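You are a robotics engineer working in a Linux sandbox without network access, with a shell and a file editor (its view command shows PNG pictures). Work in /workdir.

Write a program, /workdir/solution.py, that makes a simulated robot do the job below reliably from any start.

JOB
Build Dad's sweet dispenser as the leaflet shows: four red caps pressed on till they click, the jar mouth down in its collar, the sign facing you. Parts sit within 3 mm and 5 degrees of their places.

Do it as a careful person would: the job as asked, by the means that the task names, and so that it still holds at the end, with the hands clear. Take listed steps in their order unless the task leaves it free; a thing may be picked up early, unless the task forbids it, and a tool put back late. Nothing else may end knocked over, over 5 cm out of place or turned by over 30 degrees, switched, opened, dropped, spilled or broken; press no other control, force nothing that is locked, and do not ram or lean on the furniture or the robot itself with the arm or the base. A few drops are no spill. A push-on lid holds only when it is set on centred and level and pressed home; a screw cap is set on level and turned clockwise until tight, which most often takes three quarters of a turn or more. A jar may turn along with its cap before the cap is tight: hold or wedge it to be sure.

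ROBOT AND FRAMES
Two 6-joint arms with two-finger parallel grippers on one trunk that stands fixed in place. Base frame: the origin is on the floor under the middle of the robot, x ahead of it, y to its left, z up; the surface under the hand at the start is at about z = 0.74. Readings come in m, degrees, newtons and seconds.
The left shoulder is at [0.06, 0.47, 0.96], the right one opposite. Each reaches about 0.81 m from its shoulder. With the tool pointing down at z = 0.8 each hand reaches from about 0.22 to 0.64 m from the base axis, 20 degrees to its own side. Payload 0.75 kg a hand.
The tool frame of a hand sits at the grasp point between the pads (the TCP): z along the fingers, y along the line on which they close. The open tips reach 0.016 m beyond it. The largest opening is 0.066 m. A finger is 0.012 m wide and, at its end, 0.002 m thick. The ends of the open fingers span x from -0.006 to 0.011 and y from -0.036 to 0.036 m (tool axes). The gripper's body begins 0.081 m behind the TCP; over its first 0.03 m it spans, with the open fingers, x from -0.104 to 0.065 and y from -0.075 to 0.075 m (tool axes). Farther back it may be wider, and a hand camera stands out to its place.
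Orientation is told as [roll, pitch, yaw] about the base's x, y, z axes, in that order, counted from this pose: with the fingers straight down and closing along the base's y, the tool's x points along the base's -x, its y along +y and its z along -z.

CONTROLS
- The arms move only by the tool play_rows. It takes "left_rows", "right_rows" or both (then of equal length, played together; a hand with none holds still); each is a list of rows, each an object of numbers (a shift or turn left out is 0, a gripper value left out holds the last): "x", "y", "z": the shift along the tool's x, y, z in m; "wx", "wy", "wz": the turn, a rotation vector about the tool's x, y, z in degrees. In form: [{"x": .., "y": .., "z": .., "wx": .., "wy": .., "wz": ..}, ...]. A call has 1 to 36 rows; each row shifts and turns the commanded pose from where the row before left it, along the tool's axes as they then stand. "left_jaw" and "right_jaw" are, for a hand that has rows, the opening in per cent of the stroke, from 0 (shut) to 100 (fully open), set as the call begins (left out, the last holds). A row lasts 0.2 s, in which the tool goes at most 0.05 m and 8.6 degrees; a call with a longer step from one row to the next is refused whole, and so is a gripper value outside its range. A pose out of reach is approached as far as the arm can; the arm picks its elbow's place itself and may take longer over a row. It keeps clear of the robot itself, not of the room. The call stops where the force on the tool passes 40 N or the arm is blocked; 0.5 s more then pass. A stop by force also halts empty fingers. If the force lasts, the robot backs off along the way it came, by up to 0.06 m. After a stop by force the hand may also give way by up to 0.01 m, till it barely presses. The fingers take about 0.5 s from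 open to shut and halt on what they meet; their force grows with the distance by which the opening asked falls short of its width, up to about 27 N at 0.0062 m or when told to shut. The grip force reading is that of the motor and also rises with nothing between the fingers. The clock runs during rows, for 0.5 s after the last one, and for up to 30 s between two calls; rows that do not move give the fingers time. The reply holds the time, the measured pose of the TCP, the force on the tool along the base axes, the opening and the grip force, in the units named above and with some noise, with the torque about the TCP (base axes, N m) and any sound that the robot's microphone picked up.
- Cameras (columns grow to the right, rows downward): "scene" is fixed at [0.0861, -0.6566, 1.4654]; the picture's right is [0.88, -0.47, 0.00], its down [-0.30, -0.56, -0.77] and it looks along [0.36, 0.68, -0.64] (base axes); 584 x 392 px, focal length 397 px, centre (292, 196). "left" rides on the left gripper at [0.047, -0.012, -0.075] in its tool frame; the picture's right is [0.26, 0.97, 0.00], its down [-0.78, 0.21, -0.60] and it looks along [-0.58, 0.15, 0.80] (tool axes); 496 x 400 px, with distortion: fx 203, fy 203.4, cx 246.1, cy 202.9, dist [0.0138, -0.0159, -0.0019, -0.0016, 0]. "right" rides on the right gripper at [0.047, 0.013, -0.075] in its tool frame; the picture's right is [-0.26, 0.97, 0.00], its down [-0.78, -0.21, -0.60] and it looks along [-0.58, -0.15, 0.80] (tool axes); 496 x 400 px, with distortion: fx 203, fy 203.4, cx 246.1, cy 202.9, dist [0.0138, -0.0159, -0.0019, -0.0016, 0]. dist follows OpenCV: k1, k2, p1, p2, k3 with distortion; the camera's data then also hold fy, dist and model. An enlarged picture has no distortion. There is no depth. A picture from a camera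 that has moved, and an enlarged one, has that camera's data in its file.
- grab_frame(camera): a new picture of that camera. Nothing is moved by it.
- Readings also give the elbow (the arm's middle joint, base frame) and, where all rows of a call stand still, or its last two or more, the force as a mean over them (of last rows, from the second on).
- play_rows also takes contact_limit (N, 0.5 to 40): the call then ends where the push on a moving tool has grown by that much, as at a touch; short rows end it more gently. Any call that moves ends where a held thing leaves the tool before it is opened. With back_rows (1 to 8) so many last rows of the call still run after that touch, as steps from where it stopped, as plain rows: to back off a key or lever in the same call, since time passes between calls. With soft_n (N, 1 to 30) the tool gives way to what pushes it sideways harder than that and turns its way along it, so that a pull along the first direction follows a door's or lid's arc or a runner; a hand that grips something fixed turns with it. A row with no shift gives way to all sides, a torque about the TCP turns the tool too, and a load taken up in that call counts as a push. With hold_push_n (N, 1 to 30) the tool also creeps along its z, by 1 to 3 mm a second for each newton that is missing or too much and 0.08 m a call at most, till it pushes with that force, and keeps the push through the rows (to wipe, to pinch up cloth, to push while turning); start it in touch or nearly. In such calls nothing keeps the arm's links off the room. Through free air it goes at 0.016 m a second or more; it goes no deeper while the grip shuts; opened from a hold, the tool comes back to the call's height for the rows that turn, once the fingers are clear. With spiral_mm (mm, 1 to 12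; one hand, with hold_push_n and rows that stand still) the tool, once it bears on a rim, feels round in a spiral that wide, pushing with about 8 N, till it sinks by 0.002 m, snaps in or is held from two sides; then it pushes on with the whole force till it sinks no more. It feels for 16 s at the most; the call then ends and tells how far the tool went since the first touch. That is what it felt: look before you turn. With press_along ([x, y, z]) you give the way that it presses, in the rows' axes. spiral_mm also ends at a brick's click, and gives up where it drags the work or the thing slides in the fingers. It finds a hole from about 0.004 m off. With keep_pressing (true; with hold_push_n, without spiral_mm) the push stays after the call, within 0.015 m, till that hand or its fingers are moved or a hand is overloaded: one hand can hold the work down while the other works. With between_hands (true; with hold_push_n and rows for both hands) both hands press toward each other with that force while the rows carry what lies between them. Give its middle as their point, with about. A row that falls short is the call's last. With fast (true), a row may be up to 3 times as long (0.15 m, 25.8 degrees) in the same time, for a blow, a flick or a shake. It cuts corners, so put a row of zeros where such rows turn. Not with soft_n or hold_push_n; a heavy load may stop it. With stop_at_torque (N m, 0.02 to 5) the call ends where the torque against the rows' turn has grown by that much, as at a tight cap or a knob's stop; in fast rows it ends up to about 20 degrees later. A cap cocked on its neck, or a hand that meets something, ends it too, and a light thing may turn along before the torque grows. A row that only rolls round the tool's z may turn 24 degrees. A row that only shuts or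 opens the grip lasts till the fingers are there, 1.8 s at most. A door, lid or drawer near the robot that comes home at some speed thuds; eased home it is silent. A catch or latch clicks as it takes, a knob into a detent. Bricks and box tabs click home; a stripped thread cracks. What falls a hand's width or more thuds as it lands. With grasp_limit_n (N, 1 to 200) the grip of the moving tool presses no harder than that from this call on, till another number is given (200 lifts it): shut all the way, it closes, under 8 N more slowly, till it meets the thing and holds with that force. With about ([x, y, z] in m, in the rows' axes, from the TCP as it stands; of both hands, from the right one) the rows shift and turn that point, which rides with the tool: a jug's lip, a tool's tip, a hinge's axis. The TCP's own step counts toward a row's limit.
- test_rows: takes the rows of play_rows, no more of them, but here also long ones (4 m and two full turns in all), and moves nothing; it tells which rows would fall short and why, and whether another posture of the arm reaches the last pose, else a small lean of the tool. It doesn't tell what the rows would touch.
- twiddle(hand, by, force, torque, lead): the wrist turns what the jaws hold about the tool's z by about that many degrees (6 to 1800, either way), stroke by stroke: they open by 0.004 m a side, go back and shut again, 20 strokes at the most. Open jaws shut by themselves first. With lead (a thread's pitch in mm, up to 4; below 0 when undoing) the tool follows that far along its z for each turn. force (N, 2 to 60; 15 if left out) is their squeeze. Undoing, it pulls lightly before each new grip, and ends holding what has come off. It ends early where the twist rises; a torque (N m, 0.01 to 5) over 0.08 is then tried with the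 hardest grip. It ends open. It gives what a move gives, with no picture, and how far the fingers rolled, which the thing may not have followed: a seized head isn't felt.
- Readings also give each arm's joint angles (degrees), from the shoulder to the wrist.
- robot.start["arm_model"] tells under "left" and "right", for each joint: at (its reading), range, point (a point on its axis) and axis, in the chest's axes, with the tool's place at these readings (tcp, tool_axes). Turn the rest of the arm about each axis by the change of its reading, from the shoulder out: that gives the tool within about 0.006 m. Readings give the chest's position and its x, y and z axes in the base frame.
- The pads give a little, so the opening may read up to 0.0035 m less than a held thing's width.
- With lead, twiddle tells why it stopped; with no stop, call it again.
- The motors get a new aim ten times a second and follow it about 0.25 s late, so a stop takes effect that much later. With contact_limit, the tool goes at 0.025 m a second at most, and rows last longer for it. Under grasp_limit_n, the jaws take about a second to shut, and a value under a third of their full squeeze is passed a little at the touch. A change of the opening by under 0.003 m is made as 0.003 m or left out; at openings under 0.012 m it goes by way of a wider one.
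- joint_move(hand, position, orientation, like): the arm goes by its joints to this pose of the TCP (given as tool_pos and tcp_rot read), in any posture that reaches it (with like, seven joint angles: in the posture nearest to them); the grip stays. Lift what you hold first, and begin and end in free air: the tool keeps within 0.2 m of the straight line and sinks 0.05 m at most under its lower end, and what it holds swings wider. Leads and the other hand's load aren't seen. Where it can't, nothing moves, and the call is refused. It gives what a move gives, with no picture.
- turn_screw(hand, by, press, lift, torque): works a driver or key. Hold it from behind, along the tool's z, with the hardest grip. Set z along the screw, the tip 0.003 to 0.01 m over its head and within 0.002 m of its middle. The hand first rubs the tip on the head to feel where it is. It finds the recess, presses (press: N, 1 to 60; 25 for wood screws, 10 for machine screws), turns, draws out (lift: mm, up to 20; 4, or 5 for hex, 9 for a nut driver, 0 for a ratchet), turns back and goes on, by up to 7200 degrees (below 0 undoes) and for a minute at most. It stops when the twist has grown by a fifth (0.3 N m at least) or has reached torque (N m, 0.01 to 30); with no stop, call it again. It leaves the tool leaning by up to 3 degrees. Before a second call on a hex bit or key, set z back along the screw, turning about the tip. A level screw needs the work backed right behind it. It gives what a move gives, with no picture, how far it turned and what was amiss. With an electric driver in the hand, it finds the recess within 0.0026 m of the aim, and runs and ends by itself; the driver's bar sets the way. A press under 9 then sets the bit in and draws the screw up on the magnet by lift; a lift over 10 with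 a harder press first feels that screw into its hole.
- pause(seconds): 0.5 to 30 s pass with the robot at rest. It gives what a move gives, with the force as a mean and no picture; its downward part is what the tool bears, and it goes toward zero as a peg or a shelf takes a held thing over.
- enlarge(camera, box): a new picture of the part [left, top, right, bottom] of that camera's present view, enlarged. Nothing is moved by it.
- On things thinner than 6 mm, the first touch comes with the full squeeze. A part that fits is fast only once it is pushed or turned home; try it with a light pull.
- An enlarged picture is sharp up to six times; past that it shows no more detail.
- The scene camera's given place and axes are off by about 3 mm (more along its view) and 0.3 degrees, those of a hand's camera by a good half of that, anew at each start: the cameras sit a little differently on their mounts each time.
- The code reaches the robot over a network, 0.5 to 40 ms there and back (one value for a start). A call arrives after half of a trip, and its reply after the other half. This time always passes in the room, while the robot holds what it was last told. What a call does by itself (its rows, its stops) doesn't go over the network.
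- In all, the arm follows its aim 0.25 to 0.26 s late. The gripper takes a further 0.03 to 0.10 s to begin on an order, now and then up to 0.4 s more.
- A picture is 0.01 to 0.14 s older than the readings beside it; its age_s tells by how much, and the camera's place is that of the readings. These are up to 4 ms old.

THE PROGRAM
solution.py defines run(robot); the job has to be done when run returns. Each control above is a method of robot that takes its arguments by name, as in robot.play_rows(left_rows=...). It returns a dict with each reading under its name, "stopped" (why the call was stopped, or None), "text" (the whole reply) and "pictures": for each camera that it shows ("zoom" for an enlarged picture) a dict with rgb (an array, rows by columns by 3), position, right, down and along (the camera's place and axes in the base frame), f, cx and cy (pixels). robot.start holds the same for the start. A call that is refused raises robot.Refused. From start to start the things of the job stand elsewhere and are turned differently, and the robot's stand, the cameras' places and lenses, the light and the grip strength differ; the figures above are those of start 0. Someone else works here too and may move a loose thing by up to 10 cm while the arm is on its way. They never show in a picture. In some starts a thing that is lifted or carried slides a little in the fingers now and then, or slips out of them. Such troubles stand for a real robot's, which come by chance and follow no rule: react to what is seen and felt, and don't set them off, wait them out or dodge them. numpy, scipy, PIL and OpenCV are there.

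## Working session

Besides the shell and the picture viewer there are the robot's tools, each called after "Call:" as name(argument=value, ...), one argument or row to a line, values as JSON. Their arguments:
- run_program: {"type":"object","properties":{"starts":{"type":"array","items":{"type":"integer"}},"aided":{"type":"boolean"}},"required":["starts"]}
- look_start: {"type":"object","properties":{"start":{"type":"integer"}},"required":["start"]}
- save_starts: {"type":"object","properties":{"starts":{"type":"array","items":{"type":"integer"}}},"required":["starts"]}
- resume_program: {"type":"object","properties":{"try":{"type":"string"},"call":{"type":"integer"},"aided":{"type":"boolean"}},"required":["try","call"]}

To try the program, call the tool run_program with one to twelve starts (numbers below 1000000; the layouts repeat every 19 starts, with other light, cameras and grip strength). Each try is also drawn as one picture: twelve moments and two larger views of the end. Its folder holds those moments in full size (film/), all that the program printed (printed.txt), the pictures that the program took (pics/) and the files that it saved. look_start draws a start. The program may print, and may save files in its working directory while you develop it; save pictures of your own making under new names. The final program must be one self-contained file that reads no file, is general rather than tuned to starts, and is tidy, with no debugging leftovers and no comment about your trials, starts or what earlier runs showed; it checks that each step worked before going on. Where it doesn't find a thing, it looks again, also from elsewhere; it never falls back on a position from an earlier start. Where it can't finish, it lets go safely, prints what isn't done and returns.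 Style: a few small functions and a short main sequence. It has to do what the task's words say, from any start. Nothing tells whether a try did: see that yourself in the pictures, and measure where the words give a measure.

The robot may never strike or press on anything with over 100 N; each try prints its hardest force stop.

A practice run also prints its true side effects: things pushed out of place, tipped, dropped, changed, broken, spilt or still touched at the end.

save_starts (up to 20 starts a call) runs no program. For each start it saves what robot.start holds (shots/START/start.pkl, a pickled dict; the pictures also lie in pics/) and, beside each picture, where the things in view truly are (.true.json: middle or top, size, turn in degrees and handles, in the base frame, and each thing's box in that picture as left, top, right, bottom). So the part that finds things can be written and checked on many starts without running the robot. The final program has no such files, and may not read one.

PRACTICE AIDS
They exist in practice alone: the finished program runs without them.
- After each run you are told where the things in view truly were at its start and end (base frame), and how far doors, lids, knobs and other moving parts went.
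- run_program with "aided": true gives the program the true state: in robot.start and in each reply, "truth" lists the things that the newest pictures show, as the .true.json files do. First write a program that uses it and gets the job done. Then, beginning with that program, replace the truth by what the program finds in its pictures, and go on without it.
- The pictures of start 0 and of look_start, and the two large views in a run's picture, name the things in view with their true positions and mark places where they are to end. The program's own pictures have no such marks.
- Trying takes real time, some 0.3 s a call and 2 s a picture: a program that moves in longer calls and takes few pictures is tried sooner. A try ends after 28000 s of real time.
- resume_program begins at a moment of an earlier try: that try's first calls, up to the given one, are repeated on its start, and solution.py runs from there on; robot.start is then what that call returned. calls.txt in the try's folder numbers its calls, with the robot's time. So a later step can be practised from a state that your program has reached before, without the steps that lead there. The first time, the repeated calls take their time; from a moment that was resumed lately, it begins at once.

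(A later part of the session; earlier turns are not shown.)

```bash
cd /workdir && cat src/p1_geo.py src/p2_kit.py
```

```text
"""Builds the sweet dispenser of the leaflet with two arms and their hand cameras.

Lengths are in mm and angles in degrees; a pose is a 4 x 4 matrix. Every part has an edge model
that is found and tracked in the pictures. The oak base also serves to calibrate the arms.
"""
import itertools

import cv2
import numpy as np
from scipy.optimize import least_squares
from scipy.spatial import ConvexHull
from scipy.spatial.transform import Rotation

# ------------------------------------------------------------------------------------ poses


def pose(shift=(0, 0, 0), turn=(0, 0, 0)):
    """A pose from a shift and a rotation vector."""
    T = np.eye(4)
    T[:3, :3] = cv2.Rodrigues(np.radians(np.array(turn, float)))[0]
    T[:3, 3] = shift
    return T


def flat(x, y, z, yaw=0.0):
    return pose((x, y, z), (0, 0, yaw))


def inv(T):
    out = np.eye(4)
    out[:3, :3] = T[:3, :3].T
    out[:3, 3] = -T[:3, :3].T @ T[:3, 3]
    return out


def apply(T, points):
    return np.asarray(points, float) @ T[:3, :3].T + T[:3, 3]


def six(T):
    """The shift and the rotation vector of a pose."""
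    return np.r_[T[:3, 3], Rotation.from_matrix(T[:3, :3]).as_rotvec(degrees=True)]


def from_six(values):
    return pose(values[:3], values[3:])


def raised(T, height):
    return pose((0, 0, height)) @ T


def between(A, B, share):
    return A @ from_six(share * six(inv(A) @ B))


def yaw_of(T):
    return np.degrees(np.arctan2(T[1, 0] - T[0, 1], T[0, 0] + T[1, 1]))


def angle(a, b):
    return np.degrees(np.arccos(np.clip(unit(a) @ unit(b), -1, 1)))


def wrap(degrees, period=360.0):
    return (degrees + period / 2) % period - period / 2


def norm(v):
    return np.linalg.norm(v, axis=-1)


def unit(v):
    return np.asarray(v, float) / (norm(v) + 1e-12)


def span(reach, step):
    """Even steps from -reach to reach."""
    count = int(round(reach / step))
    return np.arange(-count, count + 1) * step


X, Y, Z = np.eye(3)

# ------------------------------------------------------------------------------------ shapes


def box(x, y, z):
    """Corners of a box; each side is a (low, high) pair or a half width."""
    return np.array(list(itertools.product(*[(-s, s) if np.isscalar(s) else s for s in (x, y, z)])), float)


def lathe(profile, at=(0, 0, 0), axis=2, sides=32):
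    """Corners of a turned solid with a profile of (radius, height) pairs."""
    a = np.arange(sides) * 2 * np.pi / sides
    rings = [np.c_[r * np.cos(a), r * np.sin(a), np.full(sides, h)] for r, h in profile]
    return np.roll(np.vstack(rings), axis - 2, axis=1) + at


def rod(radius, low, high, at=(0, 0, 0), axis=2, sides=32):
    return lathe([(radius, low), (radius, high)], at, axis, sides)


def rounded(half_x, half_y, radius, z):
    """A ring of corners: a rectangle with round corners at height z."""
    a = np.radians((np.arange(4)[:, None] * 90 + np.linspace(0, 90, 6)).ravel())
    sx, sy = np.repeat([1, -1, -1, 1], 6), np.repeat([1, 1, -1, -1], 6)
    return np.c_[sx * (half_x - radius) + radius * np.cos(a), sy * (half_y - radius) + radius * np.sin(a), np.full(24, z)]


class Solid:
    """A convex solid: its face planes, and its edges with the normals beside them."""

    def __init__(self, corners):
        hull = ConvexHull(corners)
        self.corners, self.planes = corners, np.unique(hull.equations.round(5), axis=0)
        edges = {}
        for face, (ids, others) in enumerate(zip(hull.simplices, hull.neighbors)):
            for k, other in enumerate(others):
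                n1, n2 = hull.equations[face, :3], hull.equations[other, :3]
                if n1 @ n2 < 0.9999:
                    edges[tuple(sorted(np.delete(ids, k)))] = (n1, n2)
        self.edges = [(corners[i], corners[j], *edges[i, j]) for i, j in sorted(edges)]

    def distance(self, points):
        """Signed distance, nearly; below 0 inside."""
        return (self.planes[:, :3] @ points.T + self.planes[:, 3:]).max(0)

    def crossing(self, eye, rays, grow):
        """Where rays enter and leave the solid, as parts of their length."""
        slope = self.planes[:, :3] @ rays.T
        slope[np.abs(slope) < 1e-9] = 1e-9
        t = (grow - self.planes[:, :3] @ eye - self.planes[:, 3])[:, None] / slope
        return np.where(slope < 0, t, -np.inf).max(0), np.where(slope > 0, t, np.inf).min(0)


class Shape:
    """Convex solids with convex cuts, and points along all edges that a camera may see."""

    def __init__(self, adds, cuts=(), step=2.53):
        self.adds, self.cuts = [Solid(c) for c in adds], [Solid(c) for c in cuts]
        self.corners = np.vstack(adds)
        self.middle = (self.corners.min(0) + self.corners.max(0)) / 2
        self.radius = norm(self.corners - self.middle).max()
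        rows = []
        for solid in self.adds + self.cuts:
            for a, b, n1, n2 in solid.edges:
                smooth, length = n1 @ n2 > 0.88, norm(b - a)
                count = 0 if smooth and solid in self.cuts else int(length / step) + 1
                rows += [np.r_[a + (k + 0.5) / count * (b - a), (b - a) / length, n1, n2, smooth, length / count]
                         for k in range(count)]
        rows = np.array(rows)
        across = np.cross(rows[:, 3:6], rows[:, 6:9])
        filled = sum(self.holds(rows[:, :3] + 0.15 * (np.cos(a) * rows[:, 6:9] + np.sin(a) * across)).astype(int)
                     for a in (np.arange(16) + 0.5) * np.pi / 8)
        rows = rows[(filled > 0) & (filled < 16) & ((filled != 8) | (rows[:, 12] > 0))]
        self.points, self.along, self.n1, self.n2 = rows[:, 0:3], rows[:, 3:6], rows[:, 6:9], rows[:, 9:12]
        self.smooth, self.length = rows[:, 12] > 0, rows[:, 13]
        self.walls = [np.array([p for p in cut.planes if self.backs(cut, p)]) for cut in self.cuts]

    def backs(self, cut, plane):
        """Whether there is material behind this face of a cut."""
        face = cut.corners[np.abs(cut.corners @ plane[:3] + plane[3]) < 0.01]
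        return self.holds((0.9 * face + 0.1 * face.mean(0)) + 0.3 * plane[:3]).any()

    def holds(self, points):
        inside = np.any([s.distance(points) < 0 for s in self.adds], axis=0)
        for cut in self.cuts:
            inside &= cut.distance(points) > 0
        return inside

    def distance(self, points):
        """Signed distance, nearly; below 0 inside."""
        distance = np.min([s.distance(points) for s in self.adds], axis=0)
        for walls in self.walls:
            distance = np.maximum(distance, -(walls[:, :3] @ points.T + walls[:, 3:]).max(0))
        return distance

    def hides(self, eye, points, grow=-0.1):
        """Which of the points lie behind this shape as seen from the eye (all in its frame)."""
        rays = points - eye
        cuts = [c.crossing(eye, rays, 0.1) for c in self.cuts]
        hidden = np.zeros(len(points), bool)
        for solid in self.adds:
            enter, leave = solid.crossing(eye, rays, grow)
            enter, leave = np.maximum(enter, 0), np.minimum(leave, 0.999)
            for t in [enter] + [out for _, out in cuts]:
                solid_here = (t >= enter) & (t < leave)
                for a, b in cuts:
                    solid_here &= (t < a) | (t >= b)
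                hidden |= solid_here
        return hidden

    def outline(self, eye, most=10000):
        """Indices of the edge points that show from the eye, thinned out evenly."""
        rays = self.points - eye
        rim = (rays * self.n1).sum(1) * (rays * self.n2).sum(1) < 0
        ids = np.flatnonzero(~self.smooth | rim)
        ids = ids[::len(ids) // most + 1]
        return ids[~self.hides(eye, self.points[ids])]


class Node:
    """Something that has a pose, in the room or riding on a parent."""

    def __init__(self, local=None, parent=None):
        self.local, self.parent = local, parent

    @property
    def pose(self):
        return self.local if self.parent is None else self.parent.pose @ self.local

    def put(self, T, parent=None):
        self.local, self.parent = T if parent is None else inv(parent.pose) @ T, parent

    def chain(self):
        return [self] + ([] if self.parent is None else self.parent.chain())

# ------------------------------------------------------------------------------------ the kit
# Each part's frame is that of the finished dispenser: x to the right, y to the back, z up.

TABLE, TRAY_FLOOR, BASE_THICK = 740.0, 6.0, 30.0
BOTH = (-1, 1)
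OAK, PINE, BIRCH, GLASS = (0.33, -0.3, 0.28), (0.22, -0.31, 0.26), (0.1, -0.17, 0.2), (-0.2, 0.03, 0.2)
TEAL, RED, GREY = (-0.65, 0.08, 0.4), (0.95, -0.06, 0.45), (0.03, 0.03, 0.19)


class Kind:
    """What is known of one sort of part.

    tint, patches: its colour, and points of its body that show it.
    grips: (point, closing axis, width) for the pads.
    twins: turns about z that leave it the same.
    depth: how far it goes into its seat.
    """

    def __init__(self, shape, tint, patches, grips=(), twins=(0,), depth=0.0, clear=False):
        self.shape, self.tint, self.patches = shape, tint, np.array(patches, float)
        self.grips, self.twins, self.depth, self.clear = grips, twins, depth, clear

    def colour(self, logs):
        """How well pixels, given as logarithms, have this kind's tint: (red - green, blue - green, tolerance)."""
        if self.tint is None:
            return np.ones(logs.shape[:-1], np.float32)
        off = np.hypot(logs[..., 0] - logs[..., 1] - self.tint[0], logs[..., 2] - logs[..., 1] - self.tint[1])
        return np.exp(-(off / self.tint[2]) ** 4)


class Thing(Node):
    """A part, the base or a tray. A part has a seat, given from the base."""

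    def __init__(self, name, kind, seat=None):
        super().__init__()
        self.name, self.kind, self.shape, self.seat = name, kind, kind.shape, seat

    @property
    def corners(self):
        return apply(self.pose, self.shape.corners)

    @property
    def middle(self):
        return apply(self.pose, self.shape.middle)


def peg(radius, tip, low, high, x, y):
    return lathe([(radius, low), (radius, high - 2.3), (tip, high)], (x, y, 0), sides=16)


def grips_round(height, width):
    return [((0, 0, height), pose(turn=Z * yaw)[:3, 0], width) for yaw in range(0, 180, 15)]


def sheet(half_width, height, tint, twins, depth, clear=False):
    return Kind(Shape([box(half_width, 2, (0, height))]), tint, box(half_width - 8, 0.1, (22, height - 8)),
                [((x, 0, height - 9), Y, 4) for x in (0, -11, 11)], twins, depth, clear)


def tray(fittings, slots):
    rim = [box(150, (s * 141, s * 145), (0, 14)) for s in BOTH] + [box((s * 146, s * 150), 145, (0, 14)) for s in BOTH]
    patches = [(x, y, TRAY_FLOOR) for x in span(130, 65) for y in span(125, 62)]
    return Kind(Shape([box(150, 145, (0, TRAY_FLOOR))] + rim + fittings, slots, step=4.1), BIRCH, patches)


ANY_TURN = tuple(range(0, 360, 15))
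BASE = Kind(Shape([box(100, 85, (-28, 0))] + [peg(3.7, 2.9, 0, 9.5, 0, y) for y in (5, 45)],
                  [box((s * 34 - 9.5, s * 34 + 9.5), (-17.5, 67.5), (-12, 0)) for s in BOTH]
                  + [rod(23.8, -5, 0, (0, -51, 0)), box((40.5, 91.5), (-64.5, -59.5), (-5, 0))]),
            OAK, box(75, 65, (0, 0)), [((0, y, -4), X, 49) for y in (15, 0, 30)] + [((0, 5, 9.5), a, 7.4) for _, a, _ in grips_round(0, 0)])
CHUTE = Kind(Shape([np.array([(x, y, z) for x in (-24, 24) for y, z in ((-42, 0), (42, 0), (42, 37.8), (-42, 12))])]),
             TEAL, box(15, 32, (8, 10)), [((0, 8, 12), X, 48)], depth=9.5)
BOARD = Kind(Shape([box(8.9, 41.9, (0, 112))] + [peg(3, 1.9, 112, 132.5, 0, 20 * s) for s in BOTH],
                   [box((3.7, 8.9), (s * 31.65, s * 36.75), (52, 112)) for s in BOTH] + [box(8.9, 5.7, (81, 112))]),
             PINE, box(3, 25, (30, 95)), [((0, 0, 72), X, 17.8)], depth=12)
DRUM = Kind(Shape([rod(23, -23.8, 23.8, axis=0), rod(4.9, -46, 48, axis=0, sides=16),
                   lathe([(14, 48), (16, 50), (16, 59), (14, 61)], axis=0)]),
            RED, box((52, 57), 5, 5), [((x, 0, 0), Y, 46) for x in (4, -4, 12)], depth=49)
PANE = sheet(29.5, 59.5, None, (0, 180), 60, clear=True)
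PANEL = sheet(29.5, 59.5, TEAL, (0, 180), 60)
SIGN = sheet(25, 46, GREY, (0,), 5)
PLATE = Kind(Shape([box(46, 42, (0, 11.9)), rod(28.5, 11.9, 26)],
                   [rod(24.4, 11.9, 26), rod(18, 0, 11.9)] + [rod(3.85, 0, 11.9, (34 * a, 20 * b, 0), sides=16) for a in BOTH for b in BOTH]),
             PINE, box(38, 34, (11, 11)), grips_round(20, 57), (0, 180), 20.5)
CAP = Kind(Shape([lathe([(8, 0), (8, 12), (7.8, 12.9), (7.2, 13.7), (5.7, 14.8), (2.7, 15.8), (0, 16)], sides=24)]),
           RED, box(3, 3, (5, 11)), grips_round(8.5, 16), ANY_TURN, 8.6)
JAR = Kind(Shape([np.vstack([rounded(25.1, 25.1, 9.1, 95), rounded(27, 27, 11, 92.4), rounded(27, 27, 11, 28.7), rod(22.6, 16.2, 16.2)]),
                  rod(22.6, 0, 16.2)]),
           GLASS, box(14, 14, (40, 80)), [((0, 0, 74), a, 54) for a in (X, Y)], (0, 90, 180, 270), 14, clear=True)
DISH = Kind(Shape([lathe([(21, 0), (27, 17.5)])], [lathe([(20.2, 3), (25.1, 17.5)])]),
            GREY, box(12, 12, (5, 12)), grips_round(13, 54), ANY_TURN, 5)
WOODWORK_TRAY = tray([box((-121, -10), (16.5, 123.5), (6, 17.5))] + [box((x - 4.8, x + 4.8), (-89, -63), (6, 38)) for x in (11, 80)],
                     [box((x - 9.5, x + 9.5), (27.5, 112.5), (10, 17.5)) for x in (-100, -30)]
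                     + [box((x - 4.8, x + 4.8), (-81.7, -70.3), (28, 38)) for x in (11, 80)])
FITTINGS_TRAY = tray([box(135, (93, 117), (6, 22))],
                     [box((x - half, x + half), (102.4, 107.6), (10, 22)) for x, half in ((-92, 26), (0, 30.5), (92, 30.5))])
WOODWORK, FITTINGS = (BOARD, DRUM, CHUTE, DISH), (PANEL, SIGN, PANE, PLATE, CAP, JAR)
RACK_SLOTS = {BOARD: [(-100, 70, 10), (-30, 70, 10)], DRUM: [(45.5, -76, 33)],
              PANE: [(92, 105, 10), (0, 105, 10)], PANEL: [(0, 105, 10), (92, 105, 10)], SIGN: [(-92, 105, 10)]}


def leaflet_parts():
    """The parts in the order of the leaflet's steps."""
    caps = [Thing("cap %d" % (k + 1), CAP, flat(x, y, 111.9)) for k, (x, y) in enumerate(((-34, 45), (-34, 5), (34, 45), (34, 5)))]
    return [Thing("chute", CHUTE, flat(0, 25, 0)), Thing("right side board", BOARD, flat(34, 25, -12, 180)),
            Thing("left side board", BOARD, flat(-34, 25, -12)), Thing("drum", DRUM, flat(0, 25, 73.9)),
            Thing("acrylic pane", PANE, flat(0, -9.2, 40)), Thing("back panel", PANEL, flat(0, 59.2, 40)),
            Thing("top plate", PLATE, flat(0, 25, 100)), *caps, Thing("jar", JAR, flat(0, 25, 111.9)),
            Thing("dish", DISH, flat(0, -51, -5)), Thing("sign", SIGN, flat(66, -62, -5))]
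```

```bash
cd /workdir && cat src/p3_arm.py
```

```text
# ------------------------------------------------------------------------------------ arms

LINKS = [((0, 0, 0), Z), ((0, 0, 0), Y), ((60, 0, 300), Y), ((0, 0, 0), Z), ((0, 0, 300), Y), ((0, 0, 0), Z)]
UPPER_ARM, FOREARM, HAND = np.hypot(60, 300), 300.0, 199.7
JOINT_LOW, JOINT_HIGH = np.array([-150, -60, 33, -150, 15, -170]), np.array([150, 80, 160, 150, 121, 170])
SLACK = np.array([0.28, 0.7, 0.4, 0, 0, 0.2])
STIFFNESS = np.array([43, 265, 227, 28, 40, 20]) * 1000 * np.pi / 180
DOWN = pose(turn=(0, 180, 0))
FULL_GAP, FINEST = 66.0, 5.0
PAD, TIP = np.array([3.0, 0, 11]), np.array([3.0, 0, 16])


class Stuck(Exception):
    """A step that cannot be done as planned; it may name a thing that has to be looked for."""

    def __init__(self, why, thing=None):
        super().__init__(why)
        self.thing = thing


def frames(joints):
    """Poses of the six joints and of the tool, from the shoulder."""
    T, out = np.eye(4), []
    for (shift, axis), turn in zip(LINKS, joints):
        T = T @ pose(shift, axis * turn)
        out.append(T)
    return out + [T @ pose((0, 0, HAND))]


def joints_for(T):
    """Joint angles for a tool pose given from the shoulder; out of reach the arm comes out straight."""
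    wrist = T[:3, 3] - HAND * T[:3, 2]
    d = np.clip(norm(wrist), 50, UPPER_ARM + FOREARM - 1e-6)
    waist, crook = np.degrees(np.arctan2(wrist[1], wrist[0])), np.degrees(np.arctan2(60, 300))
    upper = angle(wrist, Z) - np.degrees(np.arccos((UPPER_ARM**2 + d**2 - FOREARM**2) / (2 * UPPER_ARM * d)))
    bend = np.degrees(np.arccos((d**2 - UPPER_ARM**2 - FOREARM**2) / (2 * UPPER_ARM * FOREARM)))
    R = (pose(turn=Z * waist) @ pose(turn=Y * (upper + bend)))[:3, :3].T @ T[:3, :3]
    hand = np.degrees([np.arctan2(R[1, 2], R[0, 2]), np.arccos(np.clip(R[2, 2], -1, 1)), np.arctan2(R[2, 1], -R[2, 0])])
    return np.r_[waist, upper - crook, bend + crook, hand]


def joint_room(joints):
    """How far the joints are from the nearest limit; the elbow's limit is the stretched arm."""
    return min((joints - JOINT_LOW).min(), (JOINT_HIGH - joints).min())


def finger_corners(side):
    """One finger with its pad at y = 0."""
    rings = [box((-1.5, 8.4), (0, 1.5), (16, 16)), box((-22, 21), (5.5, 22.5), (-40, -40)),
             box(27, (6, 27), (-57, -50)), box(18, (6, 27), (-75, -75))]
    return np.vstack(rings) * [1, side, 1]


FINGERS = {side: Shape([finger_corners(side)], step=6) for side in (-1, 1)}
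PALM = Shape([box(28, 75, (-102, -76)), box((28, 66), 30, (-102, -70)), box((-125, -28), 24, (-142, -95)),
              box(36, 45, (-215, -102))], step=14)
LOWER_ARM = Shape([box(36, 40, (0, 325))], step=25)


def camera_pose(picture):
    T = np.eye(4)
    T[:3, :3] = Rotation.from_matrix(np.c_[picture["right"], picture["down"], picture["along"]]).as_matrix()
    T[:3, 3] = 1000 * np.asarray(picture["position"])
    return T


def row_between(A, B):
    step = six(inv(A) @ B) * [1e-3, 1e-3, 1e-3, 1, 1, 1]
    return dict(zip(("x", "y", "z", "wx", "wy", "wz"), step.tolist()))


def in_steps(start, end, pace):
    """Joint vectors from after start to end, with the tool going at most pace mm from one to the next."""
    count, excess = 0, 2
    while excess > 1:
        count = int(count * excess) + 1
        path = [start + (end - start) * k / count for k in range(count + 1)]
        poses = [frames(q)[-1] for q in path]
        steps = np.array([six(inv(A) @ B) for A, B in zip(poses, poses[1:])])
        excess = max(norm(steps[:, :3]).max() / pace, norm(steps[:, 3:]).max() / min(8.2, pace / 2.5))
    return path[1:]


class Arm(Node):
    """One arm. Its pose is where the tool truly is: the readings, put right by the errors found so far.

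    The errors are offsets of the joints, of the camera's mount and of the shoulder, six values each.
    A joint trails its command by its droop, and by its slack to the side from which it came.
    """

    ERROR_SPREAD = np.array([1.5, 1.5, 1.5, 5, 5, 5, 2, 2, 2, 0.2, 0.2, 0.2, 6, 6, 6, 0.3, 0.3, 0.3])

    def __init__(self, robot, name):
        super().__init__()
        self.robot, self.name, self.side = robot, name, 1 if name == "left" else -1
        self.shoulder = pose((60, 470 * self.side, 960))
        self.errors, self.other, self.clicked = np.zeros(18), None, False
        self.load, self.grip, self.hold = None, None, Node(pose(PAD), self)
        self.read(robot.start)
        self.command, self.goal = self.told_joints, self.told_joints
        self.droop, self.slack, self.heading = np.zeros(6), SLACK, np.zeros(6)
        self.lens = robot.start["pictures"][name]
        self.mount = inv(self.told) @ camera_pose(self.lens)

    def read(self, reply):
        T = pose(1000 * np.array(reply[self.name + "_tool_pos"]))
        T[:3, :3] = Rotation.from_euler("xyz", reply[self.name + "_tcp_rot"], degrees=True).as_matrix()
        self.reply, self.gap = reply, 1000 * reply[self.name + "_finger_gap"]
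        self.set_told(T @ DOWN)

    def set_told(self, told):
        self.told, self.told_joints = told, joints_for(inv(self.shoulder) @ told)
        self.joints = self.told_joints + self.errors[:6]
        self.root = self.shoulder @ from_six(self.errors[12:])
        self.local = self.tool_at(self.joints)

    @property
    def eye(self):
        """The camera's pose in the tool's frame."""
        return from_six(self.errors[6:12]) @ self.mount

    def camera_for(self, told_joints, errors):
        tool = self.shoulder @ from_six(errors[12:]) @ frames(told_joints + errors[:6])[-1]
        return tool @ from_six(errors[6:12]) @ self.mount

    def tool_at(self, joints):
        return self.root @ frames(joints)[-1]

    def solve(self, T):
        return joints_for(inv(self.root) @ T)

    def room(self, T):
        return joint_room(self.solve(T) - self.errors[:6])

    def fingers(self, T, gap):
        return [(FINGERS[side], T @ pose((0, side * gap / 2, 0))) for side in (-1, 1)]

    def body(self, joints, gap):
        """Shapes and poses of the fingers, the palm and the forearm."""
        links = frames(joints)
        T = self.root @ links[-1]
        return self.fingers(T, gap) + [(PALM, T), (LOWER_ARM, self.root @ links[3])]

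    @property
    def carried(self):
        """The load's pose in the tool's frame."""
        return self.hold.local @ self.load.local

    @property
    def bound_for(self):
        """The pose at which the last command would leave the tool if nothing held it back."""
        return self.tool_at(self.goal + self.errors[:6])

    def jacobian(self, point):
        """How a point on the tool shifts, and the tool turns, for each degree of each joint."""
        links = [self.root @ T for T in frames(self.joints)]
        axes = [(T[:3, :3] @ axis, T[:3, 3]) for T, (_, axis) in zip(links, LINKS)]
        return np.array([np.r_[np.radians(np.cross(axis, point - at)), axis] for axis, at in axes]).T

    def play(self, commands, **options):
        """Send the arm through these commanded joint angles, one set a row."""
        for first in range(0, len(commands), 36):
            poses = [frames(q)[-1] for q in [self.command] + commands[first:first + 36]]
            rows = [row_between(a, b) for a, b in zip(poses, poses[1:])]
            try:
                self.read(self.robot.play_rows(**{self.name + "_rows": rows}, **options))
            except self.robot.Refused as refusal:
                self.goal = self.told_joints
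                raise Stuck("a move of the %s arm was refused: %s" % (self.name, refusal))
            self.command = commands[first:first + 36][-1]
            self.clicked |= "snap" in self.reply["text"] or "click" in self.reply["text"]
            if self.reply["stopped"]:
                self.command, self.goal, self.heading = self.told_joints, self.told_joints, np.zeros(6)
                raise Stuck("the %s arm was stopped: %s" % (self.name, self.reply["stopped"]))

    def commands_for(self, path, pace):
        """Commands that take the arm through a list of joint vectors, at most pace mm a row."""
        commands, self.heading = [self.command], np.zeros(6)
        for end in (q - self.errors[:6] for q in path):
            moves = np.abs(end - self.goal) > 0.03
            self.heading = np.where(moves, np.sign(end - self.goal), self.heading)
            lead = np.where(moves, self.droop + self.slack * self.heading, commands[-1] - self.goal)
            commands += in_steps(self.command, self.goal + lead, 40) if len(commands) == 1 else []
            commands += in_steps(commands[-1], end + lead, pace)
            self.goal = end
        return commands[1:]

    def follow(self, path, pace, free=True):
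        """Go through a list of joint vectors and come to rest. In free air, learn from where the arm ends."""
        far, commands = np.abs(path[-1] - self.joints).max() > 4, self.commands_for(path, pace)
        self.play(commands + commands[-1:] * (4 if pace > 20 else 2))
        if free:
            self.learn(far)

    def learn(self, far=False):
        """Learn how the joints trail, and count further moves from where the arm has got to. For free air only."""
        lag = self.command - self.told_joints - self.droop
        surprise = lag - np.where(self.heading != 0, self.slack * self.heading, np.clip(lag, -self.slack, self.slack))
        slack = np.clip(self.slack + (not far) * 0.3 * surprise * self.heading, 0.6 * SLACK, 1.8 * SLACK)
        droop = self.droop + surprise * (1 if far else np.where(SLACK > 0, 0.3, 0.5))
        self.slack, self.droop = slack, np.clip(droop, -3, 3)
        self.command = self.command - (droop - self.droop)
        self.goal = np.where(SLACK > 0, self.told_joints, self.command - self.droop)

    def slide(self, T, pace=15.0, free=True):
        """Go straight to a tool pose."""
        start = self.bound_for
        step = six(inv(start) @ T)
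        count = int(max(norm(step[:3]) / 15, norm(step[3:]) / 6)) + 1
        self.follow([self.solve(between(start, T, (k + 1) / count)) for k in range(count)], pace, free)

    def feel(self, T, point, wide, rows=30):
        """Creep to a tool pose while the wrist sweeps a point to and fro: fast and ever wider across the arm,
        where it is soft, and slowly along it. A part that rests on a rim is rubbed into its hole this way."""
        along = unit((point - self.shoulder[:3, 3])[:2])
        wrist = np.linalg.inv(self.jacobian(point)[[0, 1, 5], 3:])[:, :2]
        commands, k = self.commands_for([self.solve(T)], 15), np.arange(rows)
        sweeps = (np.outer(np.linspace(1.5, wide, rows) * np.sin(k * np.pi / 3 + 0.5), along[::-1] * [-1, 1])
                  + np.outer((0.6 + wide / 9) * np.sin(k * np.pi / 8), along))
        path = np.linspace(commands[0], commands[-1], rows) + np.c_[np.zeros((rows, 3)), sweeps @ wrist.T]
        self.play(list(path) + commands[-1:] * 3)

    def press(self, T, point, force):
        """Aim at a tool pose, and so far beyond it that a point which is held back pushes with this force."""
        self.follow([self.solve(T) + force @ np.degrees(self.jacobian(point)[:3]) / STIFFNESS], 4, False)

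    def relax(self):
        """Stop pressing on whatever holds the arm back."""
        self.play(in_steps(self.command, self.told_joints + self.droop, 15) + [self.told_joints + self.droop] * 2)
        self.goal, self.heading = self.told_joints, np.zeros(6)

    def jaw(self, gap):
        self.play([self.command] * 3, **{self.name + "_jaw": float(np.clip(100 * gap / FULL_GAP, 0, 100))})

    def picture(self, points=None, margin=1.15):
        """An enlarged picture of the hand's camera that holds these points, with at most FINEST pixels a mm."""
        size, centre = np.array(self.lens["rgb"].shape[1::-1], float), np.array([self.lens["cx"], self.lens["cy"]])
        low, high = np.zeros(2), size
        if points is not None:
            P = apply(inv(self.pose @ self.eye), points)
            pixels = np.clip(self.lens["f"] * P[:, :2] / np.maximum(P[:, 2:], 10) + centre, 0, size)
            least = max(1 / 6, self.lens["f"] / (FINEST * max(P[:, 2].min(), 10)))
            half = size / 2 * min(max((margin * np.ptp(pixels, axis=0) / size).max(), least), 1)
            middle = np.clip((pixels.min(0) + pixels.max(0)) / 2, half, size - half)
            low, high = middle - half, middle + half
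        data = self.robot.enlarge(camera=self.name, box=np.r_[low, high].round(1).tolist())["pictures"]["zoom"]
        self.set_told(camera_pose(data) @ inv(self.mount))
        return View(data, self)
```

```bash
cd /workdir && cat src/p4_see.py src/p6_grip.py
```

```text
# ------------------------------------------------------------------------------------ pictures

HEADINGS, TRUST = 12, 25


class View(Node):
    """A picture without distortion from a hand's camera; its pose is the camera's."""

    def __init__(self, data, arm):
        super().__init__(arm.pose @ arm.eye)
        self.rgb, self.f, self.centre = data["rgb"], data["f"], np.array([data["cx"], data["cy"]]) - 0.5
        self.size, self.told_joints = np.array(self.rgb.shape[1::-1]), arm.told_joints
        self.fingers = [(shape, inv(self.pose) @ T) for shape, T in arm.fingers(arm.pose, arm.gap)]
        self.other_arm = [(shape, inv(self.pose) @ T) for shape, T in arm.other.body(arm.other.joints, arm.other.gap)]
        self.logs = np.log(cv2.GaussianBlur(self.rgb.astype(np.float32), (0, 0), 1.5) + 6)
        self.tone = cv2.GaussianBlur(np.sqrt(self.rgb.astype(np.float32)) * 16, (0, 0), 0.8)

    def project(self, points):
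        """Pixels of points that are given in the camera's frame."""
        return self.f * points[..., :2] / np.maximum(points[..., 2:], 1.0) + self.centre

    def inside(self, pixels, margin=3):
        return ((pixels > margin) & (pixels < self.size - 1 - margin)).all(-1)

    def normals(self, points, along):
        """Unit normals of edges in the picture, and their pixels for each mm of length."""
        tangent = self.project(points + 0.1 * along) - self.project(points - 0.1 * along)
        size = norm(tangent) + 1e-9
        return tangent[:, ::-1] * [1, -1] / size[:, None], size / 0.2

    def shows(self, points, blockers):
        """Which points of the camera's frame are hidden neither by a finger nor by one of these things."""
        seen = self.inside(self.project(points)) & (points[:, 2] > 10)
        covers = [(shape, T, 1.0) for shape, T in self.fingers] + [(shape, T, 2.5) for shape, T in self.other_arm]
        covers += [(t.shape, inv(self.pose) @ t.pose, -0.3 if t.seat is not None else -2.5) for t in blockers]
        for shape, T, grow in covers:
            middle = apply(T, shape.middle)
            near = seen & (norm(np.cross(points, middle)) < (shape.radius + 2) * norm(points))
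            if near.any():
                seen[near] = ~shape.hides(inv(T)[:3, 3], apply(inv(T), points[near]), grow)
        return seen

    def edges_near(self, pixels, normals, reach):
        """Offsets and strengths of the colour steps across each pixel."""
        s = np.arange(-reach - 2, reach + 2.1, 1.0)
        profile = 0
        for t in (-2, -1, 0, 1, 2):
            at = ((pixels + t * normals[:, ::-1] * [1, -1])[:, None] + s[:, None] * normals[:, None]).astype(np.float32)
            profile = profile + cv2.remap(self.tone, at[..., 0], at[..., 1], cv2.INTER_LINEAR, None, cv2.BORDER_REPLICATE)
        step = norm(profile[:, 2:] - profile[:, :-2]) / 10
        left, mid, right = step[:, :-2], step[:, 1:-1], step[:, 2:]
        offsets = s[2:-2] + np.clip(0.5 * (right - left) / np.maximum(2 * mid - left - right, 1e-6), -1, 1)
        return offsets, np.where((mid > left) & (mid >= right) & (mid > 1.5), mid, 0)

    def edge_maps(self, spread):
        """For each heading, how strong an edge of that heading lies within spread pixels."""
        gx, gy = cv2.Sobel(self.tone, -1, 1, 0) / 8, cv2.Sobel(self.tone, -1, 0, 1) / 8
        xx, yy, xy = [cv2.GaussianBlur(g.sum(2), (0, 0), 1.0) for g in (gx * gx, gy * gy, gx * gy)]
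        power, heading = np.sqrt(np.hypot(xx - yy, 2 * xy)), np.arctan2(2 * xy, xx - yy) / 2
        power = np.maximum(power - 1, 0)
        disc = cv2.getStructuringElement(cv2.MORPH_ELLIPSE, (2 * int(spread) + 1,) * 2)
        maps = [cv2.dilate(power / (power + 3) * np.cos(heading - k * np.pi / HEADINGS) ** 16, disc) for k in range(HEADINGS)]
        return np.array([cv2.GaussianBlur(m, (0, 0), 0.3 + spread / 2) for m in maps])

    def tinted(self, thing):
        """How well the picture has a thing's colour where it stands."""
        pixels = self.project(apply(inv(self.pose) @ thing.pose, thing.kind.patches))
        u, v = pixels[self.inside(pixels)].round().astype(int).T
        return thing.kind.colour(self.logs[v, u]).sum() / max(len(u), 1)

    def finger_mask(self):
        mask = np.zeros(self.rgb.shape[:2], np.uint8)
        for shape, T in self.fingers:
            points = apply(T, np.vstack([shape.points, shape.corners]))
            pixels = np.clip(self.project(points[points[:, 2] > 5]), -2e4, 2e4)
            cv2.fillConvexPoly(mask, cv2.convexHull(pixels.astype(np.int32)), 1)
        return mask > 0


class Edges:
    """The points on a thing's edges that a view shows."""

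    def __init__(self, view, thing, others):
        self.view, self.thing = view, thing
        C = inv(view.pose) @ thing.pose
        ids = thing.shape.outline(inv(C)[:3, 3])
        blockers = [t for t in others if t is not thing and t.local is not None and not t.kind.clear]
        self.ids = ids[view.shows(apply(C, thing.shape.points[ids]), blockers)]

    def measure(self, blur):
        """Offsets to the nearest edges of the picture, their weights, and their gradients in the room."""
        view, shape = self.view, self.thing.shape
        C = inv(view.pose) @ self.thing.pose
        P = apply(C, shape.points[self.ids])
        normals, scale = view.normals(P, shape.along[self.ids] @ C[:3, :3].T)
        self.pixels = view.project(P)
        offsets, strength = view.edges_near(self.pixels, normals, int(2.2 * blur + 2))
        merit = strength / (strength + 4) * np.exp(-offsets**2 / (2 * blur**2))
        best = (np.arange(len(P)), merit.argmax(1))
        self.share = np.minimum(shape.length[self.ids] * scale, 8) / 8
        self.support = np.clip(((strength * np.exp(-offsets**2 / 2.5)).max(1) - 1.3) / 2.2, 0, 1)
        gradient = np.c_[normals, -(normals * P[:, :2]).sum(1) / P[:, 2]] * view.f / P[:, 2:]
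        return offsets[best], merit[best] * self.share, gradient @ view.pose[:3, :3].T


def agreement(edges):
    """The part of these model edges that the pictures bear out."""
    edges = [e for e in edges if len(e.ids) >= 5]
    for e in edges:
        e.measure(1.2)
    return float(sum((e.support * e.share).sum() for e in edges) / (sum(e.share.sum() for e in edges) + 1))


def fit(views, things, loose, others=(), blurs=(5, 4, 3, 2, 1.5, 1.2, 1.2)):
    """Move the loose nodes (node: six spreads) until the things' edges lie on those of the views.

    One thing in one view counts as TRUST measurements at most, as its errors go together. Gives the agreement.
    """
    nodes, moved = list(loose), np.zeros(6 * len(loose))
    stiffness = np.concatenate([1 / np.square(loose[n]) for n in nodes])
    for stage, blur in enumerate(blurs):
        if stage % 3 == 0:
            edges = [Edges(v, t, list(others) or things) for v in views for t in things]
        H, g = np.diag(stiffness), -stiffness * moved
        for e in (e for e in edges if len(e.ids) >= 5):
            offsets, weights, gradient = e.measure(blur)
            points, J = apply(e.thing.pose, e.thing.shape.points[e.ids]), np.zeros((len(offsets), len(g)))
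            for k, node in enumerate(nodes):
                sign, T = (node in e.thing.chain()) - (node is e.view), node.pose
                if sign:
                    lever = np.radians(np.cross(points - T[:3, 3], gradient))
                    J[:, 6 * k:6 * k + 6] = sign * np.c_[gradient @ T[:3, :3], lever @ T[:3, :3]]
            weights = weights / max(1.0, weights.sum() / TRUST) / max(1.0, blur / 1.5) ** 2
            H, g = H + J.T @ (J * weights[:, None]), g + J.T @ (weights * offsets)
        step = np.linalg.solve(H, g)
        moved += step
        for k, node in enumerate(nodes):
            node.local = node.local @ from_six(step[6 * k:6 * k + 6])
    return agreement(edges)


def rank_poses(view, thing, turns, shifts, spread, count):
    """The poses, each one of the turns moved by one of the shifts, that suit the picture best."""
    maps, hidden, colour = view.edge_maps(spread), view.finger_mask(), thing.kind.colour(view.logs)
    shape, moves, found = thing.shape, (shifts @ view.pose[:3, :3]).astype(np.float32), []

    def mean_at(values, points, weights, moves):
        pixels = view.project(points.astype(np.float32)[None] + moves[:, None]) + 0.5
        u, v = [np.clip(pixels[..., k], 0, view.size[k] - 1).astype(int) for k in (0, 1)]
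        seen = (view.inside(pixels) & ~hidden[v, u]) * weights
        return (values(v, u) * seen).sum(1) / np.maximum(seen.sum(1), 0.6 * weights.sum())

    for T in turns:
        C = inv(view.pose) @ T
        tinted = mean_at(lambda v, u: colour[v, u], apply(C, thing.kind.patches), np.ones(len(thing.kind.patches)), moves)
        kept = np.flatnonzero(tinted > 0.25)
        if len(kept):
            ids = shape.outline(inv(C)[:3, 3] - shifts[kept].mean(0) @ T[:3, :3], 160)
            P = apply(C, shape.points[ids])
            normals, scale = view.normals(P + moves[kept].mean(0), shape.along[ids] @ C[:3, :3].T)
            heading = np.round(np.arctan2(normals[:, 1], normals[:, 0]) * HEADINGS / np.pi).astype(int) % HEADINGS
            score = mean_at(lambda v, u: maps[heading, v, u], P, shape.length[ids] * scale, moves[kept]) * (0.4 + 0.6 * tinted[kept])
            found += [(score[k], pose(shifts[kept[k]]) @ T) for k in np.argsort(-score)[:2]]
    return [T for _, T in sorted(found, key=lambda f: -f[0])[:count]]


def best_fit(view, thing, poses, spreads, others=()):
    """Fit a thing from each of these poses and leave it at the best; gives its agreement."""
    results = [(0.0, thing.local)]
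    for T in poses:
        thing.put(T, thing.parent)
        results.append((fit([view], [thing], {thing: spreads}, others), thing.local))
    best, thing.local = max(results, key=lambda r: r[0])
    return best


def grid(reach, step):
    return np.array([(x, y, 0) for x in span(reach, step) for y in span(reach, step)], float)

# ------------------------------------------------------------------------------------ planning grips

HOVER = 20.0


class Grip:
    """A way to hold a part: the tool's pose in the part's frame, and the part's width between the pads."""

    def __init__(self, tool, width, rank):
        self.tool, self.width, self.rank = tool, width, rank


def all_grips(kind):
    grips = []
    for rank, (point, axis, width) in enumerate(kind.grips):
        for closing in (np.array(axis), -np.array(axis)):
            T = pose(point)
            T[:3, :3] = np.c_[np.cross(closing, -Z), closing, -Z]
            grips += [Grip(T @ pose(turn=Y * lean) @ pose(-PAD), width, 0 if len(kind.grips) > 8 else 0.2 * rank) for lean in range(-50, 51, 10)]
    return grips


def backed(T, distance):
    return T @ pose((0, 0, -distance))


def stand_off(thing, T, tool):
    """How far to draw back along the tool until the tips are well above a thing that stands at T."""
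    return (apply(T, thing.shape.corners)[:, 2].max() + 22 - apply(tool, TIP)[2]) / max(-tool[2, 2], 0.6)


def strain(arm, tools, easy=62):
    """What these tool poses cost in lean and in stretch of the arm; infinite out of reach."""
    joints = [arm.solve(T) - arm.errors[:6] for T in tools]
    room, elbow = min(joint_room(q) for q in joints), min(q[2] for q in joints)
    if room < 3 or max(np.abs(q - joints[0]).max() for q in joints) > 60:
        return np.inf
    return (angle(tools[0][:3, 2], -Z) / 30) ** 2 + (max(0, easy - elbow) / 14) ** 2 + (max(0, 12 - room) / 8) ** 2


class Station:
    """Equally good poses at which a part is taken or left, and what that costs an arm with some grip."""

    def __init__(self, bench, thing, poses, lift, slack, easy=62):
        self.thing, self.poses, self.lift, self.slack, self.easy = thing, poses, lift, slack, easy
        self.standing, self.strains, self.crowdings = bench.standing([thing]), {}, {}

    def gap(self, grip):
        return min(FULL_GAP, grip.width + self.slack)

    def tools(self, grip, T):
        tool = T @ grip.tool
        return [tool, raised(tool, self.lift), backed(tool, stand_off(self.thing, T, tool))]

    def options(self, arm, grip):
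        """(strain, key, pose) for each pose, the easiest first."""
        options = []
        for T in self.poses:
            tool = T @ grip.tool
            key = (arm, (tool.round(2) + 0.0).tobytes())
            if key not in self.strains:
                self.strains[key] = strain(arm, self.tools(grip, T), self.easy) if tool[2, 2] < -0.55 else np.inf
            options.append((self.strains[key], key, T))
        return sorted(options, key=lambda option: option[0])

    def crowding(self, arm, grip, T):
        tool, lifted, away = self.tools(grip, T)
        both, cost = self.standing + [(self.thing.shape, T)], 0.0
        for at, standing in ((tool, both), (between(tool, away, 0.4), both), (away, both), (lifted, self.standing)):
            body = arm.body(arm.solve(at), FULL_GAP if at is away else self.gap(grip))
            for shapes, wanted in ((body[:2], min(5, self.slack / 2 - 0.5)), (body[2:], 15)):
                share = clearance(shapes, standing, wanted) / wanted
                if share < 0.3:
                    return np.inf
                cost = max(cost, 4 * (1 - share) ** 2)
        return cost

    def cost(self, arm, grip, limit):
        """The least cost under the limit, and the pose that has it."""
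        best = (limit, None)
        for cost, key, T in self.options(arm, grip):
            if cost < best[0]:
                if key not in self.crowdings:
                    self.crowdings[key] = self.crowding(arm, grip, T)
                if cost + self.crowdings[key] < best[0]:
                    best = (cost + self.crowdings[key], T)
        return best


class Move:
    """One pick and put: which arm, which grip, and the part's pose at the end."""

    def __init__(self, cost, arm=None, grip=None, station=None, target=None):
        self.cost, self.arm, self.grip, self.station, self.target = cost, arm, grip, station, target


def best_move(arms, source, station, grips, limit=np.inf):
    """The cheapest move from one station to another that costs less than the limit."""
    options, best = [], Move(limit)
    for arm, grip in itertools.product(arms, grips):
        least = source.options(arm, grip)[0][0] + grip.rank
        if least < limit:
            options.append((least + station.options(arm, grip)[0][0], arm, grip))
    for least, arm, grip in sorted(options, key=lambda option: option[0]):
        if least >= best.cost:
            break
        put, target = station.cost(arm, grip, best.cost - grip.rank)
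        if target is not None:
            take, start = source.cost(arm, grip, best.cost - grip.rank - put)
            if start is not None:
                best = Move(take + put + grip.rank, arm, grip, station, target)
    return best


def free_spots(bench, part):
    """Poses near the middle of the bench at which a part can be put down with room round it."""
    shape, standing, spots = part.shape, bench.standing([part]), []
    foot = shape.corners[shape.corners[:, 2] < shape.corners[:, 2].min() + 12] * [1, 1, 0]
    wide = np.vstack([foot + 4 * np.sign(foot), foot / 2])
    for offset, yaw in itertools.product(grid(230, 18), (0, 90, 180, 270)[:4 // len(part.kind.twins) or 1]):
        T = bench.base.pose @ flat(*offset, yaw)
        T = flat(*T[:2, 3], 0, yaw_of(T))
        floors, under = bench.floor(apply(T, wide)), apply(flat(*offset, yaw), wide) - Z
        if np.ptp(floors) == 0 and offset[1] > -75 and (floors[0] < TABLE + BASE_THICK or BASE.shape.holds(under).all()):
            spots.append(raised(T, floors[0] - shape.corners[:, 2].min()))
    spots.sort(key=lambda T: max(norm(T[:2, 3] - arm.shoulder[:2, 3]) for arm in bench.arms))
    return (T for T in spots if clearance([(shape, raised(T, 7))], standing, 6.5) > 6)


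def plan_move(bench, part):
    """The next move of a part: to its seat, or else to a spot from which another grip takes it there."""
    holders, seat = [arm for arm in bench.arms if arm.load is part], bench.seat(part)
    grips = all_grips(part.kind)
    arms, firsts = holders or bench.arms, [Grip(inv(arm.carried), arm.grip.width, 0) for arm in holders] or grips
    source = Station(bench, part, [part.pose], 35, 16)
    seats = Station(bench, part, [seat @ pose(turn=Z * twin) for twin in part.kind.twins], part.kind.depth + HOVER, 8, 85)
    best = best_move(arms, source, seats, firsts)
    best.final = True
    drop = max([0] + [part.shape.corners[:, 2].min() + 4 - apply(inv(arm.carried), TIP)[2] for arm in holders])
    if best.cost > 12 and part.kind not in (PANE, PANEL, SIGN):
        for spot in itertools.islice(free_spots(bench, part), 24):
            station = Station(bench, part, [spot], HOVER, 16)
            above = Station(bench, part, [raised(spot, drop)], HOVER, 16) if drop else station
            first = best_move(arms, source, above, firsts, best.cost - 4)
            second = best_move(bench.arms, station, seats, grips, best.cost - 4 - first.cost) if first.arm else first
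            if second.arm:
                best, best.cost, best.final = first, first.cost + second.cost + 4, False
    if best.arm is None:
        raise Stuck("no grip takes the %s to its place" % part.name)
    return best


def base_goal(bench):
    """The base's pose at the front of the mat, square to the trays, and the middle of the gap between them."""
    left, right = [apply(tray.pose, (150 * side, -145, 0)) for tray, side in zip(bench.trays, (1, -1))]
    middle, play = (left + right) / 2, max(0, (left[1] - right[1]) / 2 - 113)
    yaw = np.mean([yaw_of(tray.pose) for tray in bench.trays])
    x, y = np.clip((385, 15), middle[:2] + (24, -play), middle[:2] + (62, play))
    return flat(x, y, TABLE + BASE_THICK, yaw), middle[1]
```

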